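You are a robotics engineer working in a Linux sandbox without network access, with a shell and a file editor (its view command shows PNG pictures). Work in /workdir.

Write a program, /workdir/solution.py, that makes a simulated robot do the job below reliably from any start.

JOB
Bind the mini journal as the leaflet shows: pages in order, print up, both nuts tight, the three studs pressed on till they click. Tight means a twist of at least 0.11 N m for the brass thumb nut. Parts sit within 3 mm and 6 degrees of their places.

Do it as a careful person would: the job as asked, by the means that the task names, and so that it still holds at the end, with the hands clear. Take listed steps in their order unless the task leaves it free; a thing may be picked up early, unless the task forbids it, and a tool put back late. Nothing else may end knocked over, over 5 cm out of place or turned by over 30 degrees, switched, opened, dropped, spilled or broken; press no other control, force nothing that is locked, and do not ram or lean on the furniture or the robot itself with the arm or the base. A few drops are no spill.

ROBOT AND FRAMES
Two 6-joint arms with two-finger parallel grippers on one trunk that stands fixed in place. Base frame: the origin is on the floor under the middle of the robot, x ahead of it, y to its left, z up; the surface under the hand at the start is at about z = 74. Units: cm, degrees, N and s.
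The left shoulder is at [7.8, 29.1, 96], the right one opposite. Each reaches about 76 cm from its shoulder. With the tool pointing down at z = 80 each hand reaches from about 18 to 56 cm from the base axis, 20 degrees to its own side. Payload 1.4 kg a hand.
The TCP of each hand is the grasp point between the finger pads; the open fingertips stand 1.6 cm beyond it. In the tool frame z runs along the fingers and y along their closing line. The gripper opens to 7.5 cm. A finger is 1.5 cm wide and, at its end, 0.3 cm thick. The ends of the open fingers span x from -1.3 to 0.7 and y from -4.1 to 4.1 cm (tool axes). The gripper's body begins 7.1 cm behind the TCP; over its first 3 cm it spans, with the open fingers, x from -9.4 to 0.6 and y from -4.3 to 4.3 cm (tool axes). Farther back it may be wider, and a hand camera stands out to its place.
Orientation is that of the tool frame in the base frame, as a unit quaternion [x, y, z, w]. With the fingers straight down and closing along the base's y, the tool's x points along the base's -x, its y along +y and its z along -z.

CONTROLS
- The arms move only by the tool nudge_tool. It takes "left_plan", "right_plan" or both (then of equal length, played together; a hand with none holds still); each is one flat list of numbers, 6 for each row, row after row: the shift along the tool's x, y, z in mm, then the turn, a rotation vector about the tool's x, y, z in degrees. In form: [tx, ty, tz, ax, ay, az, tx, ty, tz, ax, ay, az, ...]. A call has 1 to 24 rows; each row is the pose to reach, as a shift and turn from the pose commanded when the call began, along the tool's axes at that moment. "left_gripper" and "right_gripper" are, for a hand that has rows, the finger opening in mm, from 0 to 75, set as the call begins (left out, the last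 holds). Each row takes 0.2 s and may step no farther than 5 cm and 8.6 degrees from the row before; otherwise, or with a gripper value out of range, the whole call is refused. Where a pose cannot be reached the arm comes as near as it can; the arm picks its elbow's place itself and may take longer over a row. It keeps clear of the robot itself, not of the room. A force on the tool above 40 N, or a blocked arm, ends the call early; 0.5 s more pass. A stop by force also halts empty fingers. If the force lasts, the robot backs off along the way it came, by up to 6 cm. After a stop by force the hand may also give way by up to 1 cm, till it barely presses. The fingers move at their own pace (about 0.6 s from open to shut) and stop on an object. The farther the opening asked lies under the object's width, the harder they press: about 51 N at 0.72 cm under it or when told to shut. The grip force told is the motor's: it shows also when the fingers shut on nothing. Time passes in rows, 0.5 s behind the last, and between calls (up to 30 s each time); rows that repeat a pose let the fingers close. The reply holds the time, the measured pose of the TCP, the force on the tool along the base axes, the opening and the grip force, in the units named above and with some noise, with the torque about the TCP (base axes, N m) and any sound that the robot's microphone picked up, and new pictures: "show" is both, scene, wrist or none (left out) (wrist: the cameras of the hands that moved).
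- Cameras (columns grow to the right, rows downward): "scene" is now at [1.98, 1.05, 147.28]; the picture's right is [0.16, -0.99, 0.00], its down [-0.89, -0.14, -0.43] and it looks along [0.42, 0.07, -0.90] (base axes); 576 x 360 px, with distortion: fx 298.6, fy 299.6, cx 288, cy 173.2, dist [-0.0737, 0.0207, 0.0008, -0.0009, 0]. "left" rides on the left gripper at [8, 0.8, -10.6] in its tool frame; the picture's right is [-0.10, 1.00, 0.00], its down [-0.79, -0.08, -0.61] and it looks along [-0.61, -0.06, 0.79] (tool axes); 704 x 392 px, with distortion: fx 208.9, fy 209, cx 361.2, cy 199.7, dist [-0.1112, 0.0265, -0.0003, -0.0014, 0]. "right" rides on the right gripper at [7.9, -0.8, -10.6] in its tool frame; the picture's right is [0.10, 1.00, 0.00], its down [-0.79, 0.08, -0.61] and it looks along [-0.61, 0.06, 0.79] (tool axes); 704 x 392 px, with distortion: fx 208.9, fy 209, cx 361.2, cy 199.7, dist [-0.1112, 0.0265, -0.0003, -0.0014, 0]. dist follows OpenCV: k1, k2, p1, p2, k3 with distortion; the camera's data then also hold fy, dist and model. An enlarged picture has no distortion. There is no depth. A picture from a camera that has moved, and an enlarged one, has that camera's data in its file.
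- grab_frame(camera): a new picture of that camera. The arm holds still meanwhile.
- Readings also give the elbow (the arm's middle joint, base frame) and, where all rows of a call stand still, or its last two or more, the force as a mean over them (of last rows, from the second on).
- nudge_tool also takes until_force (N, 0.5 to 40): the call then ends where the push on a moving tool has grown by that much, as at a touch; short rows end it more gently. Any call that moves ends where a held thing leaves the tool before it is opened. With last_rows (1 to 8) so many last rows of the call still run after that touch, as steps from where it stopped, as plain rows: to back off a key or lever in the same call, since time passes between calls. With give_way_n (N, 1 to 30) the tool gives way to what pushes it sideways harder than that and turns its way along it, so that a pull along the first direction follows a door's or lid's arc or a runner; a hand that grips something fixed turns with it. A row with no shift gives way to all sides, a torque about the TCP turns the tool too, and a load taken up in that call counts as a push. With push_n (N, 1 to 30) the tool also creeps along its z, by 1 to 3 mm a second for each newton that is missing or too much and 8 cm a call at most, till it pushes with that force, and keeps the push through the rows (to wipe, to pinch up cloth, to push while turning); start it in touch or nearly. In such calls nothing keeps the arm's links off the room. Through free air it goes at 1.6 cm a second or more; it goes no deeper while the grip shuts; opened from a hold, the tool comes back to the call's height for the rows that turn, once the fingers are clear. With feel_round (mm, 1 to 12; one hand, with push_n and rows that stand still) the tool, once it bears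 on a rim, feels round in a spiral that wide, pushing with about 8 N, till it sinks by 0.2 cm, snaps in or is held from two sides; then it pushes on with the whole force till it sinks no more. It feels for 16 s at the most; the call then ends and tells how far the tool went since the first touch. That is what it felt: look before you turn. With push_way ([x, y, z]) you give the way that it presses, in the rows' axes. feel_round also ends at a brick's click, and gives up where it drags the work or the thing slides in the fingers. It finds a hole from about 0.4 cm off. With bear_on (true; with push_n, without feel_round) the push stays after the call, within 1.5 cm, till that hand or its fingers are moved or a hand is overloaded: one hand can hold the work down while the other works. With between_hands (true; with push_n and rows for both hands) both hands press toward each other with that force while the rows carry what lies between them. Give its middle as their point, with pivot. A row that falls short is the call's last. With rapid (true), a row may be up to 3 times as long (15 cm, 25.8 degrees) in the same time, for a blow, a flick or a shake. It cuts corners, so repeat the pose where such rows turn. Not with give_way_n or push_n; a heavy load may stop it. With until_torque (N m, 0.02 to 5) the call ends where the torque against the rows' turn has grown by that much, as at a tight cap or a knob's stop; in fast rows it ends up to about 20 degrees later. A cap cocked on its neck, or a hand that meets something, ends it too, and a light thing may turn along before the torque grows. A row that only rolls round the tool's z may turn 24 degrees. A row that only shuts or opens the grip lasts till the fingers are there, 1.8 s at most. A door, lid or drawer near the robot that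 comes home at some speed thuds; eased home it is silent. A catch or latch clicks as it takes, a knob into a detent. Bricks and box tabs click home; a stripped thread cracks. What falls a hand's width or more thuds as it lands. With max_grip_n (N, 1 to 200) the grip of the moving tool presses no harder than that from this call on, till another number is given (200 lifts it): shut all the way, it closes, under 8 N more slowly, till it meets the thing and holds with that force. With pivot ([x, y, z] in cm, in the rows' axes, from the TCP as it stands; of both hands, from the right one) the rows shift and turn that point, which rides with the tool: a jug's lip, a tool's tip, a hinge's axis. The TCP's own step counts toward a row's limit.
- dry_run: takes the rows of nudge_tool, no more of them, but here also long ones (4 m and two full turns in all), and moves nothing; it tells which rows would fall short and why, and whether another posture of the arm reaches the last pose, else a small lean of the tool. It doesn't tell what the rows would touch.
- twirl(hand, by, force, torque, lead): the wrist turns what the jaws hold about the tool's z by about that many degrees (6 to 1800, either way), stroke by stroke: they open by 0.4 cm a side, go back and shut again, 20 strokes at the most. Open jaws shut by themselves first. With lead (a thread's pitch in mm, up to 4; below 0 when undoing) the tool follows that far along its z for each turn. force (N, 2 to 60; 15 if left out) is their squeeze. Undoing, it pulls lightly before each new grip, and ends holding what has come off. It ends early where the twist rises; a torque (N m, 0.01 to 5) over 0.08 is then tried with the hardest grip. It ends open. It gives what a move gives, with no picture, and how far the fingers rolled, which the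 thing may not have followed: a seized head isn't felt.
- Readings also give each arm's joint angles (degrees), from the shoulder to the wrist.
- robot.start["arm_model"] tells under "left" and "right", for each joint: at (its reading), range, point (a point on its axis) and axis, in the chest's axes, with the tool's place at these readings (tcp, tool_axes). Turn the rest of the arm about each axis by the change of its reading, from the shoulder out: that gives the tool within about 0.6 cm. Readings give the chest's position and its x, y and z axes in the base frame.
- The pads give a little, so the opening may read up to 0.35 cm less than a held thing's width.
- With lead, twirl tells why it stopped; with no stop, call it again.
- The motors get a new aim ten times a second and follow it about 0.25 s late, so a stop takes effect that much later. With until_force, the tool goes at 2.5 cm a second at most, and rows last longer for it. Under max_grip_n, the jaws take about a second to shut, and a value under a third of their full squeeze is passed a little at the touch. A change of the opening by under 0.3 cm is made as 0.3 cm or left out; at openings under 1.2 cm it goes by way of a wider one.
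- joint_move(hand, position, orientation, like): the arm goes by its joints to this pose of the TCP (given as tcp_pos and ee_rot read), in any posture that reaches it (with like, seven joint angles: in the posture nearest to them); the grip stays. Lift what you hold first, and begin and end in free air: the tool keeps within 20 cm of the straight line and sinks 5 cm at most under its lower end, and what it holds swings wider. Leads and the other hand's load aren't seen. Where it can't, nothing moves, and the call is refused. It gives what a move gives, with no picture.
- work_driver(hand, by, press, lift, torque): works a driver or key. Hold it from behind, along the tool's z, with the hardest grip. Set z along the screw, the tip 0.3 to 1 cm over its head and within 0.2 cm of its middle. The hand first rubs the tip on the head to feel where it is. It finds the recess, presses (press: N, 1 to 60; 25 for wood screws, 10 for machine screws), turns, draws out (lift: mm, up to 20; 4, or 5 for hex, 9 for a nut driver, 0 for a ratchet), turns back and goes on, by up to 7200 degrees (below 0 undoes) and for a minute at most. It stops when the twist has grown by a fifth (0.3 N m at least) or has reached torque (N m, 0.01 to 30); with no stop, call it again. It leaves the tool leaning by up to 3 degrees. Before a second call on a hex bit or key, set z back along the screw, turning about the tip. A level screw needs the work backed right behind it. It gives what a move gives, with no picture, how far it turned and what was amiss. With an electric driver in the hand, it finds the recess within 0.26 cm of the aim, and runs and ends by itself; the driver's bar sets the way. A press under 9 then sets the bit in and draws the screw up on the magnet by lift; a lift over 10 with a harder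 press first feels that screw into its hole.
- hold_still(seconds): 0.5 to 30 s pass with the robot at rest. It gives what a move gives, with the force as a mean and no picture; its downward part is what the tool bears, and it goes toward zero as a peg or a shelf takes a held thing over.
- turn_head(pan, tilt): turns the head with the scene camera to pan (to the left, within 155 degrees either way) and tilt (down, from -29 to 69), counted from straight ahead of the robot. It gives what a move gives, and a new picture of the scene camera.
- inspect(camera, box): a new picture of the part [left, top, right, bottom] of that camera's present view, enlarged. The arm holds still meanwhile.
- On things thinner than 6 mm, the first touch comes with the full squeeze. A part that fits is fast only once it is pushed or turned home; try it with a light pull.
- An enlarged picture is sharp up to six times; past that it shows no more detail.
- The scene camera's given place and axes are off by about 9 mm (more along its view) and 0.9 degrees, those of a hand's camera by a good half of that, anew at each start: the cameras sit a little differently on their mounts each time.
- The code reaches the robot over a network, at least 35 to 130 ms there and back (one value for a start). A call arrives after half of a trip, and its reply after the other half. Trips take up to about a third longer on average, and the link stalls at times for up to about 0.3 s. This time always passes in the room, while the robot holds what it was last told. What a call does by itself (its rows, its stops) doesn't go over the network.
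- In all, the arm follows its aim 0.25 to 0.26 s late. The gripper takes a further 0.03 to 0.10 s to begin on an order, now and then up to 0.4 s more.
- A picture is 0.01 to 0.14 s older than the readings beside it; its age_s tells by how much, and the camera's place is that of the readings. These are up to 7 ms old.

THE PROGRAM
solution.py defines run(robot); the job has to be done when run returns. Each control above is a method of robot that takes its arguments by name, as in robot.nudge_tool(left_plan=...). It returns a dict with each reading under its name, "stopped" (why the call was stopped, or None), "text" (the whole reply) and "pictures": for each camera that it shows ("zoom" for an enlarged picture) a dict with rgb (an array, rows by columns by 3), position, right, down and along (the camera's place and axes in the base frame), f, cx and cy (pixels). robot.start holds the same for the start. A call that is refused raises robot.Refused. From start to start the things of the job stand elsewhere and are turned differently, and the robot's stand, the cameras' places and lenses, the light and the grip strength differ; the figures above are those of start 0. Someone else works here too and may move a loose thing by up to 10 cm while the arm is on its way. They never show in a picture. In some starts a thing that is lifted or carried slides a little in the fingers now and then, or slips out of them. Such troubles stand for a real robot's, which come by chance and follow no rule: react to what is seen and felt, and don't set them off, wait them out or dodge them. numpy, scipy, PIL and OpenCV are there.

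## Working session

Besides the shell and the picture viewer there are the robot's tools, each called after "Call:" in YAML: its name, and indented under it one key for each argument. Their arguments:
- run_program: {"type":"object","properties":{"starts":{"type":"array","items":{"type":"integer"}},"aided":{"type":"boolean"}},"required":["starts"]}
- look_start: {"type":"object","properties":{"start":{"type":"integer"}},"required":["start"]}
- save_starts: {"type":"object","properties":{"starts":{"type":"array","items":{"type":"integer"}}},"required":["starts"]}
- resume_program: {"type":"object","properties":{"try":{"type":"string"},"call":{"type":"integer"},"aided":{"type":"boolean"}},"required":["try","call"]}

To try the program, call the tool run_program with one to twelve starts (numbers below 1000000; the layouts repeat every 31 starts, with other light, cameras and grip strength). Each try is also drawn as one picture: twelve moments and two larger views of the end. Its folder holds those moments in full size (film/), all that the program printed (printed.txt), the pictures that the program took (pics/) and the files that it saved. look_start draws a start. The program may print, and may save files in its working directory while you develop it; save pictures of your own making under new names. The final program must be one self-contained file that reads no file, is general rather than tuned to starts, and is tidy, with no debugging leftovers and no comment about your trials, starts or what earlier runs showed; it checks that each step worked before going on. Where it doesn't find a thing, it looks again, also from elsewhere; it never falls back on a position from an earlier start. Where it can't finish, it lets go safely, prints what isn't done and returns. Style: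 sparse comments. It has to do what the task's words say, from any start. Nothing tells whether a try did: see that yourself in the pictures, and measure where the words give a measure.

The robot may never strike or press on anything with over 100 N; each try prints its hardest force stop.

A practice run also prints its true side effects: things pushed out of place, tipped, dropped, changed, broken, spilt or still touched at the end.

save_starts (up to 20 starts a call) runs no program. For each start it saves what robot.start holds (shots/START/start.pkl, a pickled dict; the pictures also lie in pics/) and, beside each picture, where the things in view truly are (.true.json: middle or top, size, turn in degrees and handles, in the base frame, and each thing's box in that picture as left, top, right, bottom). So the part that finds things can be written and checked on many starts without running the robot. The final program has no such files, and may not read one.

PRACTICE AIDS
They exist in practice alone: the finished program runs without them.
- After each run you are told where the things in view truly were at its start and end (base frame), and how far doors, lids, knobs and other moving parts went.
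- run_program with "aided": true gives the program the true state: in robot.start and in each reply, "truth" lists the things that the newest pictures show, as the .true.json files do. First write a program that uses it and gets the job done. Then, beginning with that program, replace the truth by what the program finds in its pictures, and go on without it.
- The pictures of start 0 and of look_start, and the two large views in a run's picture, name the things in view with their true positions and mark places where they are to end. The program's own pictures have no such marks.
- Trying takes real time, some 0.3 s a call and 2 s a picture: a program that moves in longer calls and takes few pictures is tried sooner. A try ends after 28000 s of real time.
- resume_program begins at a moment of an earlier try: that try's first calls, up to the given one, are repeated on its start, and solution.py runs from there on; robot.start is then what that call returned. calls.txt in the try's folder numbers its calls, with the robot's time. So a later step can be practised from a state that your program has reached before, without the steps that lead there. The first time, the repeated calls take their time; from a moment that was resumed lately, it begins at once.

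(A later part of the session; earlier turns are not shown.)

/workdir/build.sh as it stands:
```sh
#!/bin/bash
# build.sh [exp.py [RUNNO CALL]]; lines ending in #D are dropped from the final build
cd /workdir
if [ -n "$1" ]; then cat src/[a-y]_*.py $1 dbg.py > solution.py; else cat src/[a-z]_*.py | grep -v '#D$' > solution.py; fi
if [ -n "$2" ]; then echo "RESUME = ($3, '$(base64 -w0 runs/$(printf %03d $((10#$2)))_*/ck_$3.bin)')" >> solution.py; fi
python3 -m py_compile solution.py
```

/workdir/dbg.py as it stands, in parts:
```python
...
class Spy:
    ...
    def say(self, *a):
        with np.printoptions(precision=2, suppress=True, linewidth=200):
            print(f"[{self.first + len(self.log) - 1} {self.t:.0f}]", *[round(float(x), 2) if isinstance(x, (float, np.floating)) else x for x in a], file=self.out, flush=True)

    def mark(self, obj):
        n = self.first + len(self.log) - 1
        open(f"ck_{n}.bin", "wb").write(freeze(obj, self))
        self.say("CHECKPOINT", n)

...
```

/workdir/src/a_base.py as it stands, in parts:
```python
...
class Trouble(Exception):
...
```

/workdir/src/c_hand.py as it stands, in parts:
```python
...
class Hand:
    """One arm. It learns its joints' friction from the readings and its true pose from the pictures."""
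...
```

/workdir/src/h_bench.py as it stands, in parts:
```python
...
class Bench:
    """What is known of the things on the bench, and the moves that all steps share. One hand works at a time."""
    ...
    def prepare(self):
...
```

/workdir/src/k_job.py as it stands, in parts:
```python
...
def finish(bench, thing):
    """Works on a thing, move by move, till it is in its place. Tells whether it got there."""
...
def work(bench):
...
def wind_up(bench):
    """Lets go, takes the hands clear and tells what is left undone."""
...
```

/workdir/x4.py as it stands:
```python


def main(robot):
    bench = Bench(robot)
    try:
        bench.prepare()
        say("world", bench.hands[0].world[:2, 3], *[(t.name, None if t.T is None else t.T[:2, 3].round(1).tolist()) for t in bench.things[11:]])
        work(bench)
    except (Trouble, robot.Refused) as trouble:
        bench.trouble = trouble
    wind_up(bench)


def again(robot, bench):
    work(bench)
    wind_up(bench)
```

```bash
cd /workdir && cat > x7.py <<'EOF'


def sabotage(bench):
    """Practice only: lets each sheet go once, somewhere along its way."""
    random, dropped = np.random.default_rng(int(1000 * sum(bench.robot.start["left_tcp_pos"]))), set()
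    plain = Hand.send

    def send(hand, aims, opening=None, **options):
        thing = bench.load
        if isinstance(thing, Sheet) and thing.name not in dropped and len(aims) > 12:
            dropped.add(thing.name)
            n = len(aims) - 1 - int(abs(random.normal()) * 0.45 * len(aims)) % (len(aims) - 2) * (random.random() > 0.2)
            plain(hand, aims[:n], opening, **options)
            say("SABOTAGE at", (hand.pose @ bench.hold)[:3, 3])
            plain(hand, [hand.aim] * 3, bench.span + 0.6)
            raise Trouble("let go")
        return plain(hand, aims, opening, **options)
    Hand.send = send


def main(robot):
    bench = Bench(robot)
    sabotage(bench)
    try:
        bench.prepare()
        for thing in bench.sheets:
            mark(bench)
            if not finish(bench, thing):
                break
            bench.done.append(thing)
            say("DONE", thing.name)
    except (Trouble, robot.Refused) as trouble:
        bench.trouble = trouble
    wind_up(bench)


def again(robot, bench):
    work(bench)
    wind_up(bench)
EOF
./build.sh x4.py
```

```text
(no output)
```

Call:
run_program:
  starts: [6,14,3,7]
  aided: true

```text
start 6: the program ran to its end; ended at 3786 s after 2516 calls; force stops 0; side effects: none; picture: runs/043_start6/film.png
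truly, at the start (base frame, cm): red page middle [40.0, 21.5, 75.8], turned -90.0 degrees; yellow page middle [55.0, -15.4, 75.8], turned -90.0 degrees; blue page middle [55.0, 30.5, 75.8], turned -90.0 degrees; brown page middle [40.0, -24.4, 75.8], turned -90.0 degrees; pink page middle [55.0, 12.5, 75.8], turned -90.0 degrees; green page middle [40.0, 30.6, 75.8], turned -90.0 degrees; orange page middle [40.0, -15.5, 75.8], turned -90.0 degrees; purple page middle [55.0, 21.6, 75.8], turned -90.0 degrees; teal page middle [40.0, 12.5, 75.8], turned -90.0 degrees; rose-printed cover middle [55.0, -24.5, 76.0], turned -90.0 degrees; dark spine strip middle [55.0, -33.0, 75.8], turned -90.0 degrees; red cover stud middle [64.5, -15.7, 74.4], turned -8.0 degrees; green cover stud middle [38.5, -8.7, 75.3], turned -94.0 degrees; brass thumb nut middle [34.4, 5.4, 75.6], turned -166.0 degrees; brass thumb nut middle [52.5, -10.1, 75.6], turned 120.0 degrees; journal back board middle [47.5, -1.5, 79.5], turned -90.0 degrees
truly, at the end (base frame, cm): red page middle [47.5, -1.4, 78.2], turned -94.0 degrees; blue page middle [47.5, -1.4, 78.5], turned -94.0 degrees; brown page middle [47.5, -1.3, 78.8], turned -95.0 degrees; pink page middle [47.5, -1.4, 79.0], turned -95.0 degrees; green page middle [47.5, -1.3, 79.1], turned -95.0 degrees; orange page middle [47.5, -1.4, 79.3], turned -95.0 degrees; teal page middle [47.6, -1.4, 79.6], turned -95.0 degrees; rose-printed cover middle [47.5, -1.4, 80.0], turned -95.0 degrees; dark spine strip middle [47.6, 0.5, 80.0], turned -95.0 degrees; red cover stud middle [51.0, -2.7, 80.4], turned 55.0 degrees; green cover stud middle [47.4, -2.4, 80.4], turned -87.0 degrees; blue cover stud middle [43.8, -2.1, 80.4], turned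 -2.0 degrees; brass thumb nut middle [44.1, 0.7, 80.8], turned 26.0 degrees; brass thumb nut middle [51.3, 0.2, 80.8], turned -10.0 degrees
Not done: near nut, far nut (the red stud doesn't go onto the peg).

start 14: the program ran to its end; ended at 4887 s after 2843 calls; force stops 0; side effects: none; picture: runs/043_start14/film.png
truly, at the start (base frame, cm): red page middle [35.0, 36.5, 75.8], turned -90.0 degrees; yellow page middle [50.0, -0.4, 75.8], turned -90.0 degrees; blue page middle [50.0, 45.5, 75.8], turned -90.0 degrees; brown page middle [35.0, -9.4, 75.8], turned -90.0 degrees; pink page middle [50.0, 27.5, 75.8], turned -90.0 degrees; green page middle [35.0, 45.6, 75.8], turned -90.0 degrees; orange page middle [35.0, -0.5, 75.8], turned -90.0 degrees; purple page middle [50.0, 36.6, 75.8], turned -90.0 degrees; teal page middle [35.0, 27.5, 75.8], turned -90.0 degrees; rose-printed cover middle [50.0, -9.5, 76.0], turned -90.0 degrees; dark spine strip middle [50.0, -18.0, 75.8], turned -90.0 degrees; red cover stud middle [26.3, 10.7, 74.4], turned 22.0 degrees; green cover stud middle [58.8, 2.3, 74.4], turned 98.0 degrees; brass thumb nut middle [59.8, 9.4, 74.7], turned -38.0 degrees; brass thumb nut middle [30.3, 21.0, 75.6], turned -40.0 degrees; journal back board middle [42.5, 13.5, 79.5], turned -90.0 degrees
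truly, at the end (base frame, cm): red page middle [42.7, 13.8, 78.2], turned -96.0 degrees; yellow page middle [42.6, 13.9, 78.4], turned -96.0 degrees; blue page middle [42.6, 13.8, 78.5], turned -95.0 degrees; brown page middle [42.7, 13.9, 78.8], turned -96.0 degrees; pink page middle [42.6, 13.8, 79.0], turned -95.0 degrees; green page middle [42.6, 13.9, 79.1], turned -96.0 degrees; orange page middle [42.7, 13.9, 79.3], turned -96.0 degrees; purple page middle [42.5, 13.9, 79.5], turned -96.0 degrees; teal page middle [42.6, 13.8, 79.6], turned -96.0 degrees; rose-printed cover middle [42.5, 13.8, 80.0], turned -96.0 degrees; dark spine strip middle [42.7, 15.7, 80.0], turned -96.0 degrees; red cover stud middle [46.0, 12.5, 80.4], turned -37.0 degrees; green cover stud middle [42.4, 12.8, 80.4], turned 79.0 degrees; blue cover stud middle [40.6, 41.6, 75.3], turned -27.0 degrees; brass thumb nut middle [46.4, 15.4, 80.8], turned 169.0 degrees; brass thumb nut middle [39.2, 16.1, 80.8], turned -158.0 degrees
Not done: near nut, far nut, blue stud (the peg isn't where it was expected).

start 3: the program ran to its end; ended at 2873 s after 1769 calls; force stops 0; side effects: none; picture: runs/043_start3/film.png
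truly, at the start (base frame, cm): red page middle [30.0, 16.5, 75.8], turned -90.0 degrees; yellow page middle [45.0, -20.4, 75.8], turned -90.0 degrees; blue page middle [45.0, 25.5, 75.8], turned -90.0 degrees; brown page middle [30.0, -29.4, 75.8], turned -90.0 degrees; pink page middle [45.0, 7.5, 75.8], turned -90.0 degrees; green page middle [30.0, 25.6, 75.8], turned -90.0 degrees; orange page middle [30.0, -20.5, 75.8], turned -90.0 degrees; purple page middle [45.0, 16.6, 75.8], turned -90.0 degrees; teal page middle [30.0, 7.5, 75.8], turned -90.0 degrees; rose-printed cover middle [45.0, -29.5, 76.0], turned -90.0 degrees; dark spine strip middle [45.0, -38.0, 75.8], turned -90.0 degrees; red cover stud middle [20.8, -14.5, 74.4], turned -171.0 degrees; blue cover stud middle [41.1, -41.1, 75.3], turned 18.0 degrees; brass thumb nut middle [24.9, 0.5, 75.6], turned -95.0 degrees; brass thumb nut middle [54.9, -30.2, 74.7], turned 90.0 degrees; journal back board middle [37.5, -6.5, 79.5], turned -90.0 degrees
truly, at the end (base frame, cm): red page middle [37.5, -6.5, 78.2], turned -92.0 degrees; yellow page middle [37.5, -6.4, 78.4], turned -92.0 degrees; blue page middle [37.6, -6.5, 78.5], turned -92.0 degrees; brown page middle [37.5, -6.4, 78.8], turned -92.0 degrees; pink page middle [37.5, -6.5, 79.0], turned -92.0 degrees; green page middle [37.5, -6.4, 79.1], turned -92.0 degrees; orange page middle [37.6, -6.5, 79.3], turned -92.0 degrees; purple page middle [37.5, -6.4, 79.5], turned -92.0 degrees; teal page middle [37.5, -6.5, 79.6], turned -91.0 degrees; rose-printed cover middle [37.5, -6.5, 80.0], turned -92.0 degrees; dark spine strip middle [37.6, -4.6, 80.0], turned -92.0 degrees; red cover stud middle [21.6, -14.4, 74.4], turned -164.0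 degrees; green cover stud middle [37.5, -7.5, 80.4], turned 32.0 degrees; blue cover stud middle [33.9, -7.4, 80.4], turned 94.0 degrees; brass thumb nut middle [34.0, -4.5, 80.8], turned 143.0 degrees; brass thumb nut middle [41.2, -4.7, 80.8], turned -31.0 degrees
Not done: near nut, red stud (the red stud isn't where it was expected).

start 7: the program ran to its end; ended at 2130 s after 1113 calls; force stops 0; side effects: none; picture: runs/043_start7/film.png
truly, at the start (base frame, cm): red page middle [40.0, 36.5, 75.8], turned -90.0 degrees; yellow page middle [55.0, -0.4, 75.8], turned -90.0 degrees; blue page middle [55.0, 45.5, 75.8], turned -90.0 degrees; brown page middle [40.0, -9.4, 75.8], turned -90.0 degrees; pink page middle [55.0, 27.5, 75.8], turned -90.0 degrees; green page middle [40.0, 45.6, 75.8], turned -90.0 degrees; orange page middle [40.0, -0.5, 75.8], turned -90.0 degrees; purple page middle [55.0, 36.6, 75.8], turned -90.0 degrees; teal page middle [40.0, 27.5, 75.8], turned -90.0 degrees; rose-printed cover middle [55.0, -9.5, 76.0], turned -90.0 degrees; dark spine strip middle [55.0, -18.0, 75.8], turned -90.0 degrees; red cover stud middle [40.5, 5.0, 75.3], turned -23.0 degrees; green cover stud middle [57.0, 10.4, 75.3], turned -23.0 degrees; blue cover stud middle [37.1, -23.9, 75.3], turned -8.0 degrees; brass thumb nut middle [64.2, 14.3, 74.7], turned -5.0 degrees; brass thumb nut middle [61.6, 20.1, 75.6], turned -139.0 degrees
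truly, at the end (base frame, cm): red page middle [47.6, 13.5, 78.2], turned -90.0 degrees; yellow page middle [47.5, 13.6, 78.4], turned -90.0 degrees; blue page middle [47.5, 13.5, 78.5], turned -90.0 degrees; brown page middle [47.6, 13.6, 78.7], turned -89.0 degrees; pink page middle [47.6, 13.6, 79.0], turned -90.0 degrees; green page middle [47.6, 13.6, 79.1], turned -89.0 degrees; orange page middle [47.5, 13.6, 79.3], turned -90.0 degrees; purple page middle [47.6, 13.6, 79.6], turned -90.0 degrees; teal page middle [46.7, 11.8, 79.4], turned -83.0 degrees; rose-printed cover middle [55.0, -9.5, 76.0], turned -90.0 degrees; dark spine strip middle [55.0, -18.0, 75.8], turned -90.0 degrees; red cover stud middle [40.5, 5.0, 75.3], turned -23.0 degrees; green cover stud middle [57.0, 10.4, 75.3], turned -23.0 degrees; blue cover stud middle [37.1, -23.9, 75.3], turned -8.0 degrees; brass thumb nut middle [64.2, 14.3, 74.7], turned -5.0 degrees; brass thumb nut middle [61.6, 20.1, 75.6], turned -139.0 degrees
Not done: teal page, cover, spine strip, near nut, far nut, blue stud, green stud, red stud (the teal page is nowhere to be seen).
```

```bash
cd /workdir; sed -n '/DONE cover/,$p' runs/043_start6/dbg.txt | grep -v "line \|watch" | cut -c1-200 | head -75
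```

```text
[344 501] DONE cover
[344 501] CHECKPOINT 344
[344 501] == spine strip 1.4 right lean 20.0 [-0.6  0.   1.4] None
[347 506]    lying [  7.57 -31.47  75.85] [ 0.88 -0.44 -0.05] 0.84 42
[349 508]    lying [  7.51 -31.47  75.9 ] [ 0.12 -0.04  0.01] 0.91 27
[354 514]    took 1.71 depth 0.36
[373 536]    dip [-0.04 -0.03 -0.28 -0.04 -0.07 -0.3 ] [2.7, 2.5, 0.3]
[377 541] posts [-3.66  1.87] [3.59 1.87] 0.92 0.9 101
[377 541]    laid [-0.04  0.01 -0.   -0.04  0.01  0.05] [ 0.02 -0.44  0.03] 0.8 101 [([47.4, 0.3, 80.2], -90.0, 2)]
[383 548]    rub [-0.09  1.87 80.14] -0.15 [-1.9, -2.1, -0.5]
[385 554]    rubbed -0.17 [-1.2, -1.2, -0.7]
[387 556] posts [-3.64  1.87] [3.59 1.87] 0.88 1.0 107
[387 556]    laid [-0.08 -0.01 -0.   -0.08 -0.05 -0.01] [ 0.01  0.01 -0.28] 0.75 107 [([47.4, 0.3, 80.0], -90.0, 0)]
[387 556] DONE spine strip
[387 556] CHECKPOINT 387
[391 567]    lies [-13.08   6.91  75.6 ] tilt 0.01 120.02 [2.52, 1.49, 1.23] 0.72 61
[391 567] == near nut -1.45 left lean 0 yaw 320 cost 0.55 then None 0 None 1.78 1.6
[395 584]    lies [-13.08   6.92  75.6 ] tilt 0.0 -76.56 [2.4, 1.35, 0.91] 0.82 52
[398 586]    between [-0.01  0.02 -0.  ] 0.83 38
[398 586]    settled [ 0.01  0.1  -0.04 -0.12  0.06  0.25] 92.8
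[405 593]    pin [-3.62  1.87 80.6 ] [ 0. -0.] 0.8
[452 631]    dip [ 0.02  0.18 -0.42] 1.46 [-0.3, 0.9, 1.9]
[454 634] == strokes left 14.0 120
[459 641]    sits [-0.01  0.04  0.5   0.17  0.05 -0.  ] 0.77 133
[462 644]    sits [-0.04  0.11  0.54 -0.41 -0.09  0.  ] 0.72 112
[471 659]    stroke 0 0.03 [-1.   1.5  0.9] 66.8 [([43.9, 0.4, 81.3], 14.0, 0), ([52.5, -10.1, 75.6], 120.0, 0)]
[479 677]    stroke 1 0.05 [ 1.2 -1.2  2.1] 68.8 [([43.9, 0.4, 81.3], -107.0, 0), ([52.5, -10.1, 75.6], 120.0, 0)]
[488 696]    stroke 2 0.02 [-2.   1.8 -0.8] 68.5 [([43.9, 0.4, 81.2], 134.0, 0), ([52.5, -10.1, 75.6], 120.0, 0)]
[494 705]    sits [-0.    0.01  0.4  -0.23  0.17 -0.  ] 0.8 113
[498 714]    stroke 3 0.01 [-0.3  0.4  0.8] 70.0 [([43.9, 0.5, 81.2], 14.0, 0), ([52.5, -10.1, 75.6], 120.0, 0)]
[507 734]    stroke 4 -0.04 [ 3.1 -0.5  1.4] 68.5 [([43.9, 0.4, 81.2], -105.0, 0), ([52.5, -10.1, 75.6], 120.0, 0)]
[515 752]    stroke 5 -0.01 [ 2.1 -0.6  0.9] 69.4 [([43.9, 0.4, 81.2], 136.0, 0), ([52.5, -10.1, 75.6], 120.0, 0)]
[521 761]    sits [-0.01  0.03  0.35 -0.29  0.08 -0.  ] 0.82 112
[524 769]    stroke 6 -0.01 [ 1.5 -1.4  0.6] 68.9 [([43.9, 0.5, 81.1], 14.0, 0), ([52.5, -10.1, 75.6], 120.0, 0)]
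[531 786]    stroke 7 0.02 [-0.8  0.4  0.6] 68.6 [([43.9, 0.4, 81.1], -105.0, 0), ([52.5, -10.1, 75.6], 120.0, 0)]
[539 803]    stroke 8 0.01 [0.8 0.1 0.9] 68.9 [([43.9, 0.4, 81.1], 136.0, 0), ([52.5, -10.1, 75.6], 120.0, 0)]
[545 812]    sits [ 0.   -0.01  0.31 -0.23  0.05 -0.  ] 0.9 110
[548 820]    stroke 9 -0.03 [ 0.5 -0.5  0.1] 69.1 [([43.9, 0.4, 81.1], 14.0, 0), ([52.5, -10.1, 75.6], 120.0, 0)]
[555 837]    stroke 10 0.0 [-0.8  1.3  1. ] 68.4 [([43.9, 0.4, 81.0], -105.0, 0), ([52.5, -10.1, 75.6], 120.0, 0)]
[562 854]    stroke 11 -0.02 [ 1.1 -0.5  0.1] 68.7 [([43.9, 0.4, 81.0], 136.0, 0), ([52.5, -10.1, 75.6], 120.0, 0)]
[568 863]    sits [-0.02  0.04  0.21 -0.27  0.17 -0.  ] 0.78 111
[572 873]    stroke 12 -0.03 [-1.3 -0.4 -0.3] 69.2 [([43.9, 0.4, 81.0], 15.0, 0), ([52.5, -10.1, 75.6], 120.0, 0)]
[579 890]    stroke 13 -0.01 [-1.   1.6  0.1] 68.6 [([43.9, 0.4, 80.9], -104.0, 0), ([52.5, -10.1, 75.6], 120.0, 0)]
[587 908]    stroke 14 -0.0 [0.6 0.1 0.3] 68.8 [([43.9, 0.4, 80.9], 137.0, 0), ([52.5, -10.1, 75.6], 120.0, 0)]
[593 917]    sits [-0.02  0.05  0.15 -0.05  0.22 -0.  ] 0.88 113
[596 925]    stroke 15 -0.02 [ 1.7 -1.5  2.5] 68.0 [([43.9, 0.3, 80.9], 14.0, 0), ([52.5, -10.1, 75.6], 120.0, 0)]
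[603 942]    stroke 16 0.02 [-0.8  0.6  0.2] 68.1 [([43.9, 0.4, 80.9], -105.0, 0), ([52.5, -10.1, 75.6], 120.0, 0)]
[613 962]    stroke 17 0.07 [ 1.9 -1.3  1.4] 69.1 [([43.9, 0.4, 80.8], 136.0, 0), ([52.5, -10.1, 75.6], 120.0, 0)]
[619 971]    sits [-0.02  0.05  0.1  -0.09 -0.05 -0.  ] 0.85 109
[622 979]    stroke 18 0.11 [-0.7  0.1  0.1] 69.6 [([43.9, 0.4, 80.8], 61.0, 0), ([52.5, -10.1, 75.6], 120.0, 0)]
[629 996]    stroke 19 0.04 [0.7 1.2 1.6] 68.9 [([43.9, 0.4, 80.8], 60.0, 0), ([52.5, -10.1, 75.6], 120.0, 0)]
[636 1013] TROUBLE the left hand was stopped: stopped in row 23 (left hand): the held thing left the tool; the commanded pose is now the measured one
[639 1016] == strokes left 14.0 120
[643 1022]    sits [-0.02  0.03  0.1  -0.01 -0.23 -0.  ] 0.77 124
[646 1024]    sits [-0.02  0.04  0.08 -0.15 -0.19 -0.  ] 0.78 111
[650 1034]    stroke 0 0.11 [-3.4  1.9  0.1] 69.4 [([44.0, 0.4, 80.8], 59.0, 0), ([52.5, -10.1, 75.6], 120.0, 0)]
[661 1056]    stroke 1 0.03 [ 1.9 -0.6  2.8] 69.1 [([44.0, 0.4, 80.8], 57.0, 0), ([52.5, -10.1, 75.6], 120.0, 0)]
[669 1074]    stroke 2 0.04 [ 2.4 -2.5 -0.2] 68.9 [([44.0, 0.4, 80.8], 56.0, 0), ([52.5, -10.1, 75.6], 120.0, 0)]
[675 1082]    sits [-0.03  0.07  0.18 -0.11 -0.11  0.  ] 0.85 109
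[678 1091]    stroke 3 0.04 [-0.8 -0.2 -0.8] 69.0 [([43.9, 0.5, 80.9], 55.0, 0), ([52.5, -10.1, 75.6], 120.0, 0)]
[685 1108]    stroke 4 -0.03 [ 1.1 -1.7  2.3] 69.5 [([43.9, 0.5, 80.8], 54.0, 0), ([52.5, -10.1, 75.6], 120.0, 0)]
[691 1123] TROUBLE the left hand was stopped: stopped in row 24 (left hand): the held thing left the tool; the commanded pose is now the measured one
[694 1126] == strokes left 14.0 120
[698 1133]    sits [ 0.01 -0.03  0.13  0.13 -0.02  0.  ] 0.83 127
[701 1135]    sits [ 0.01 -0.04  0.06 -0.1  -0.11  0.  ] 0.9 110
[703 1142] TROUBLE the left hand was stopped: stopped in row 20 (left hand): the held thing left the tool; the commanded pose is now the measured one
[706 1145] == strokes left 14.0 120
[710 1151]    sits [-0.04  0.06 -0.01  0.12 -0.15  0.  ] 0.87 127
[713 1153]    sits [-0.04  0.09  0.05 -0.09 -0.08  0.  ] 0.9 107
[715 1160] TROUBLE the left hand was stopped: stopped in row 24 (left hand): the held thing left the tool; the commanded pose is now the measured one
[718 1164] == strokes left 14.0 120
[723 1171]    sits [-0.03  0.07  0.17  0.15 -0.14  0.  ] 0.95 127
[726 1173]    sits [-0.01 -0.    0.09 -0.15 -0.26 -0.  ] 0.88 112
[733 1186]    stroke 0 0.05 [ 0.7 -1.4  2.6] 68.2 [([43.9, 0.5, 80.8], 50.0, 0), ([52.5, -10.1, 75.6], 120.0, 0)]
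[741 1204] TROUBLE the left hand was stopped: stopped in row 24 (left hand): the held thing left the tool; the commanded pose is now the measured one
```

```bash
cd /workdir
for r in 040_start6 040_start14 043_start6 043_start14 043_start3 043_start7; do echo $r $(ls runs/$r/pics/*.png | wc -l) $(stat -c %y runs/$r/solution.py | cut -c12-19) $(stat -c %y runs/$r/dbg.txt | cut -c12-19) $(stat -c %y runs/$r/film.png | cut -c12-19); ls -l --time-style=+%T runs/$r/ck_* | awk '{print $6,$7}' | sed 's/runs.*ck_//;s/.bin//' | sort | tr '\n' ';'; echo; done; for s in 6 14 3 7; do echo == $s; grep "DONE\|TROUBLE" runs/043_start$s/dbg.txt | sed 's/; the comm.*//;s/stopped in row [0-9]*//' | cut -c1-110 | awk '{k=$0; sub(/^\[[0-9]+ [0-9]+\]/,"",k); if(k==p){n++}else{if(n)printf "   x%d\n",n+1; n=0; print}; p=k}' | sed -n '10,45p'; done
```

```text
040_start6 138 05:19:18 05:31:38 00:00:00
05:20:23 22;05:21:09 53;05:21:38 73;05:22:46 124;05:23:41 170;05:24:09 191;05:24:34 210;05:25:08 232;05:27:04 309;05:27:46 336;05:28:17 357;
040_start14 72 05:19:18 05:24:55 00:00:00
05:20:25 24;05:21:07 53;05:21:41 78;05:22:27 113;05:22:59 136;05:23:22 153;
043_start6 708 05:58:23 07:58:22 00:00:00
05:59:39 22;06:00:07 41;06:01:23 108;06:01:55 131;06:02:23 156;06:02:48 177;06:03:32 224;06:04:31 257;06:05:02 281;06:05:41 316;06:06:14 344;06:07:32 387;06:44:54 1022;07:37:22 1880;07:45:44 2141;07:48:29 2224;
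043_start14 859 05:58:26 08:34:45 00:00:00
05:59:46 24;06:00:27 60;06:00:56 86;06:01:27 112;06:01:54 135;06:02:22 161;06:02:44 180;06:03:10 205;06:03:32 224;06:03:54 242;06:05:01 289;06:06:34 343;06:45:49 933;08:01:57 1898;08:29:36 2707;08:32:15 2773;
043_start3 591 05:58:24 07:09:58 00:00:00
05:59:42 24;06:00:15 48;06:00:46 75;06:01:17 103;06:01:42 123;06:02:09 143;06:02:31 161;06:03:34 201;06:04:06 227;06:05:05 259;06:05:28 279;06:07:36 372;06:34:08 868;06:51:03 1096;07:00:18 1521;07:01:30 1563;
043_start7 433 05:58:26 06:33:42 00:00:00
05:59:42 23;06:00:13 48;06:00:36 68;06:01:38 120;06:02:23 152;06:03:24 209;06:03:52 235;06:04:16 256;06:15:00 639;
== 6
[316 462] DONE teal page
[344 501] DONE cover
[387 556] DONE spine strip
[636 1013] TROUBLE the left hand was stopped:  (left hand): the held thing left the tool
   x42
[1832 3065] TROUBLE the far nut doesn't sit on its pin
[1853 3097] TROUBLE the left hand was stopped:  (left hand): the held thing left the tool
   x3
[1900 3171] TROUBLE the peg isn't where it was expected
[1989 3262] TROUBLE the blue stud doesn't sit on its pin
[2010 3295] TROUBLE the peg isn't where it was expected
[2141 3417] DONE blue stud
[2224 3502] DONE green stud
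[2234 3525] TROUBLE the red stud isn't where it was expected
[2383 3659] TROUBLE the red stud doesn't go onto the peg
[2515 3780] DONE red stud
== 14
[242 354] DONE teal page
[289 435] DONE cover
[343 521] DONE spine strip
[553 967] TROUBLE the left hand was stopped:  (left hand): the held thing left the tool
   x41
[1822 3486] TROUBLE the far nut doesn't sit on its pin
[1842 3522] TROUBLE the left hand was stopped:  (left hand): the held thing left the tool
   x4
[1909 3647] TROUBLE the blue stud isn't where it was expected
[2092 3820] TROUBLE the blue stud doesn't go onto the peg
[2122 3874] TROUBLE the peg isn't where it was expected
[2146 3907] TROUBLE the blue stud isn't where it was expected
[2174 3943] TROUBLE the peg isn't where it was expected
   x9
[2422 4292] TROUBLE the left hand was stopped:  (left hand): the held thing left the tool
[2448 4334] TROUBLE the peg isn't where it was expected
   x4
[2557 4492] TROUBLE the left hand was stopped:  (left hand): the held thing left the tool
[2584 4533] TROUBLE the peg isn't where it was expected
   x5
[2773 4796] DONE green stud
[2842 4881] DONE red stud
== 3
[279 430] DONE cover
[372 536] DONE spine strip
[563 925] TROUBLE the left hand was stopped:  (left hand): the held thing left the tool
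   x23
[1096 1800] DONE far nut
[1118 1826] TROUBLE the blue stud isn't where it was expected
   x8
[1521 2257] DONE blue stud
[1563 2304] DONE green stud
[1586 2339] TROUBLE the fingers missed the red stud
[1611 2412] TROUBLE the red stud isn't where it was expected
== 7
[326 443] TROUBLE the purple page doesn't go onto the posts
   x4
[639 829] DONE purple page
[642 833] TROUBLE the teal page isn't where it was expected
   x2
[669 895] TROUBLE the teal page is nowhere to be seen
```

```bash
cd /workdir && sed -n '/DONE orange/,$p' runs/043_start7/dbg.txt | cut -c1-190 | awk 'NR<26 || /TROUBLE|dip|==|found|lying|took|laid/' | head -75
```

```text
[256 351] DONE orange page
[256 351] CHECKPOINT 256
[256 351] == purple page -0.1 left lean 5.0 [-0.15  0.    1.35] None
[259 356]    lying [ 7.52 23.1  75.87] [ 0.11  0.29 -0.02] 0.94 44
[261 357]    lying [ 7.52 23.1  75.86] [ 0.23  0.18 -0.01] 0.95 32
[265 362]    watch [ 7.54 23.07 75.87] slip [ 0.   -0.02  0.01  0.03  0.07  0.23] 0.92 33
[265 362]    took 5.37 depth 0.21
[266 366] TROUBLE the left hand was stopped: stopped in row 12 (left hand): the held thing left the tool; the commanded pose is now the measured one
[274 375]    found [-6.51 13.6  76.01] [0.06 0.07 0.79] [1.57, 1.57, 1.57, 1.57] 0.92 [([41.0, 27.1, 75.9], -89.0, 0)]
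[274 375] == purple page 1.4 left lean 0.0 [0.  0.  1.6] None
[277 381]    lying [-6.49 13.6  75.98] [ 0.14 -0.02  0.7 ] 0.93 53
[279 383]    lying [-6.49 13.6  75.99] [0.37 0.14 0.68] 0.88 38
[280 385]    touch [-0.33  0.   -0.11  0.03  0.99  0.06] [-1.6, 0.4, 0.6]
[282 387]    watch [-6.48 13.56 75.99] slip [ 0.01 -0.04  0.01  0.07  0.    0.72] 0.9 36
[282 387]    took 5.51 depth 0.1
[284 392]    watch [ 0.09  0.05 82.76] slip [-0.    0.    0.01  0.02  0.05  0.13] 0.89 88
[284 392]    line [ 5.63 -1.51 -0.7   5.63 -1.45  0.47 -3.16 -0.18 -0.29  0.  ] 57.6
[286 394]    watch [ 0.19  0.03 81.74] slip [-0.    0.   -0.    0.03 -0.05 -0.05] 0.88 80
[286 394]    line [ 0.54  0.2   0.05  0.54  0.23  0.01 -0.07  0.1   0.04  0.  ] 60.8
[290 400]    watch [ 0.12  0.08 81.24] slip [ 0.03  0.    0.03  0.03 -0.17  0.04] 0.89 81
[290 400]    dip [ 0.06 -0.04  0.06  0.06 -0.04  0.09] [1.5, 0.3, 1.7]
[292 402]    watch [ 0.28 -0.01 82.39] slip [ 0.01 -0.01  0.02  0.06 -0.05  0.06] 0.89 84
[292 402]    line [ 2.   -0.09 -0.37  2.   -0.22  0.3  -2.04 -0.01 -0.13 -0.01] 58.0
[294 404]    watch [ 0.35 -0.02 81.82] slip [ 0.01  0.01  0.02  0.11 -0.1  -0.04] 0.9 81
[294 404]    line [-1.22  0.53  0.04 -1.22  0.94 -0.04 -0.33  0.02  0.11  0.03] 59.7
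[302 414]    dip [ 0.05 -0.02  0.15  0.05 -0.06  0.13] [-1.9, 0.0, 1.0]
[315 429]    dip [ 0.12 -0.05  0.27  0.12 -0.07  0.28] [-2.2, 0.3, 2.2]
[325 441]    dip [ 0.09  0.02  0.24  0.09 -0.    0.23] [-1.4, 0.4, 1.0]
[326 443] TROUBLE the purple page doesn't go onto the posts
[337 460] == purple page -0.1 left lean 5.0 [-0.15  0.    1.35] None
[340 464]    lying [ 7.54 13.25 75.99] [ 0.07  0.09 -0.09] 0.92 34
[342 466]    lying [ 7.54 13.25 76.  ] [-0.06  0.05 -0.18] 0.88 28
[346 471]    took 5.51 depth 0.36
[355 485]    dip [ 0.12 -0.07  0.15  0.12 -0.08  0.17] [-1.4, 1.0, 0.6]
[363 495]    dip [-0.04 -0.03  0.19 -0.04 -0.02  0.17] [-1.3, 0.0, 2.1]
[379 513]    dip [ 0.04 -0.04  0.21  0.04 -0.    0.2 ] [-1.3, 0.3, 1.5]
[403 540]    dip [ 0.09 -0.08  0.27  0.09 -0.07  0.19] [-2.0, 1.2, 0.7]
[404 542] TROUBLE the purple page doesn't go onto the posts
[416 560] == purple page -0.1 left lean 5.0 [-0.15  0.    1.35] None
[419 563]    lying [ 7.57 13.2  76.  ] [ 0.05  0.02 -0.13] 0.91 37
[421 565]    lying [ 7.58 13.19 75.99] [-0.1  -0.02 -0.22] 0.94 29
[424 568]    took 5.51 depth 0.3
[433 583]    dip [0.07 0.   0.2  0.07 0.   0.2 ] [0.8, 0.0, 1.6]
[450 602]    dip [ 0.1  -0.07  0.22  0.1  -0.07  0.21] [-3.0, 1.1, 1.5]
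[461 614]    dip [ 0.04 -0.02  0.23  0.04 -0.02  0.22] [-1.8, -0.1, 2.0]
[469 624]    dip [ 0.14 -0.06  0.23  0.14 -0.06  0.22] [-1.7, 0.4, 2.1]
[470 626] TROUBLE the purple page doesn't go onto the posts
[483 646] == purple page -0.1 left lean 5.0 [-0.15  0.    1.35] None
[486 649]    lying [ 7.52 13.18 75.99] [ 0.01 -0.02 -0.05] 0.9 37
[488 650]    lying [ 7.52 13.18 75.98] [ 0.01 -0.08 -0.13] 0.93 29
[491 654]    took 5.54 depth 0.39
[526 697]    dip [ 0.12 -0.08  0.27  0.12 -0.1   0.22] [-1.2, 0.0, 2.1]
[539 711]    dip [ 0.07 -0.05  0.26  0.07 -0.06  0.25] [-1.6, 0.2, 2.5]
[550 724]    dip [ 0.15 -0.02  0.27  0.15 -0.02  0.24] [-2.5, -0.2, 2.3]
[564 740]    dip [ 0.08 -0.    0.25  0.08 -0.02  0.24] [-3.5, 1.1, 1.6]
[565 741] TROUBLE the purple page doesn't go onto the posts
[576 758] == purple page -0.1 left lean 5.0 [-0.15  0.    1.35] None
[579 761]    lying [ 7.43 13.28 75.84] [-0.    0.01  0.06] 0.94 44
[581 763]    lying [ 7.42 13.27 75.84] [ 0.39 -0.03  0.14] 0.92 32
[583 766]    took 5.37 depth 0.26
[604 792]    dip [ 0.17 -0.04  0.3   0.17 -0.02  0.26] [0.5, -1.0, 0.2]
[614 804]    dip [ 0.1  -0.01  0.26  0.1  -0.03  0.25] [-0.1, 0.0, 2.0]
[635 824]    dip [-0.14  0.04 -0.28 -0.14  0.   -0.47] [0.0, -0.4, -0.1]
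[639 829]    laid [ 0.07 -0.02  0.01  0.07 -0.06  0.03] [ 0.   -0.15  0.07] 0.85 105 [([47.6, 13.6, 79.6], -90.0, 0)]
[639 829] == teal page -0.6 left lean 0.0 [0.  0.  1.3] None
[642 833] TROUBLE the teal page isn't where it was expected
[648 842] TROUBLE the teal page isn't where it was expected
[669 895] TROUBLE the teal page is nowhere to be seen
[690 954] TROUBLE the teal page is nowhere to be seen
[711 1012] TROUBLE the teal page is nowhere to be seen
[732 1070] TROUBLE the teal page is nowhere to be seen
[753 1129] TROUBLE the teal page is nowhere to be seen
[774 1187] TROUBLE the teal page is nowhere to be seen
[795 1246] TROUBLE the teal page is nowhere to be seen
[816 1304] TROUBLE the teal page is nowhere to be seen
```

```bash
cd /workdir && wc -l src/* && cat build.sh && cat dbg.py
```

```text
   98 src/a_base.py
  225 src/b_view.py
  313 src/c_hand.py
   34 src/c_search.py
  379 src/d_things.py
   62 src/g_room.py
  222 src/h_bench.py
  207 src/i_sheets.py
  292 src/j_parts.py
   73 src/k_job.py
   10 src/z_run.py
 1915 total
#!/bin/bash
# build.sh [exp.py [RUNNO CALL]]; lines ending in #D are dropped from the final build
cd /workdir
if [ -n "$1" ]; then cat src/[a-y]_*.py $1 dbg.py > solution.py; else cat src/[a-z]_*.py | grep -v '#D$' > solution.py; fi
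if [ -n "$2" ]; then echo "RESUME = ($3, '$(base64 -w0 runs/$(printf %03d $((10#$2)))_*/ck_$3.bin)')" >> solution.py; fi
python3 -m py_compile solution.py


import base64, io, pickle, sys, traceback, zlib

RESUME = None


def freeze(obj, robot):
    class P(pickle.Pickler):
        def persistent_id(self, o):
            if o is robot:
                return "robot"
            if isinstance(o, type) and globals().get(o.__name__) is o and o.__name__ not in ("Rotation",):
                return "class " + o.__name__
            if isinstance(o, np.ndarray) and o.size > 60000:
                return "big"
    f = io.BytesIO()
    P(f).dump(obj)
    return zlib.compress(f.getvalue())


def thaw(data, robot):
    class U(pickle.Unpickler):
        def persistent_load(self, k):
            return robot if k == "robot" else None if k == "big" else globals()[k[6:]]
    return U(io.BytesIO(zlib.decompress(data))).load()


class Spy:
    def __init__(self, robot, first=0):
        self.robot, self.start, self.Refused = robot, robot.start, robot.Refused
        self.log = [("start", {}, self.lean(robot.start))]
        self.out = open("dbg.txt", "w")
        self.t, self.first = 0, first

    def lean(self, r):
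        return {a: ({c: {x: y for x, y in p.items() if x != "rgb"} for c, p in b.items()} if a == "pictures" else b) for a, b in r.items()}

    def __getattr__(self, name):
        def call(**k):
            try:
                r = getattr(self.robot, name)(**k)
            except self.Refused as e:
                self.log.append((name, k, {"refused": str(e)}))
                self.say("REFUSED", name, str(e)[:200])
                raise
            self.t = r.get("time_s", self.t)
            self.log.append((name, k, self.lean(r)))
            return r
        return call

    def say(self, *a):
        with np.printoptions(precision=2, suppress=True, linewidth=200):
            print(f"[{self.first + len(self.log) - 1} {self.t:.0f}]", *[round(float(x), 2) if isinstance(x, (float, np.floating)) else x for x in a], file=self.out, flush=True)

    def mark(self, obj):
        n = self.first + len(self.log) - 1
        open(f"ck_{n}.bin", "wb").write(freeze(obj, self))
        self.say("CHECKPOINT", n)

    def truth(self, name):
        for _, _, r in self.log[::-1]:
            t = r.get("truth")
            t = t["things"] if isinstance(t, dict) else t or []
            t = [x for x in t if name in x["name"]]
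            if t:
                return [(x["centre"], x["yaw"], x["tilt"]) for x in t]


def run(robot):
    global say, mark
    spy = Spy(robot, RESUME[0] if RESUME else 0)
    say, mark = spy.say, spy.mark
    seen, plain = {}, View.__init__

    def noting(view, picture):
        plain(view, picture)
        seen[spy.first + len(spy.log) - 1] = view.__dict__
        for k in list(seen)[-40:-39]:
            seen[k] = dict(seen[k], rgb=None)
    View.__init__ = noting
    try:
        if RESUME:
            again(spy, thaw(base64.b64decode(RESUME[1]), spy))
        else:
            main(spy)
    except Exception:
        say(traceback.format_exc())
        print("EXC", traceback.format_exc().splitlines()[-1])
    finally:
        pickle.dump(spy.log, open("log.pkl", "wb"))
        pickle.dump({k: dict(v, rgb=None) for k, v in seen.items()}, open("views.pkl", "wb"))
```

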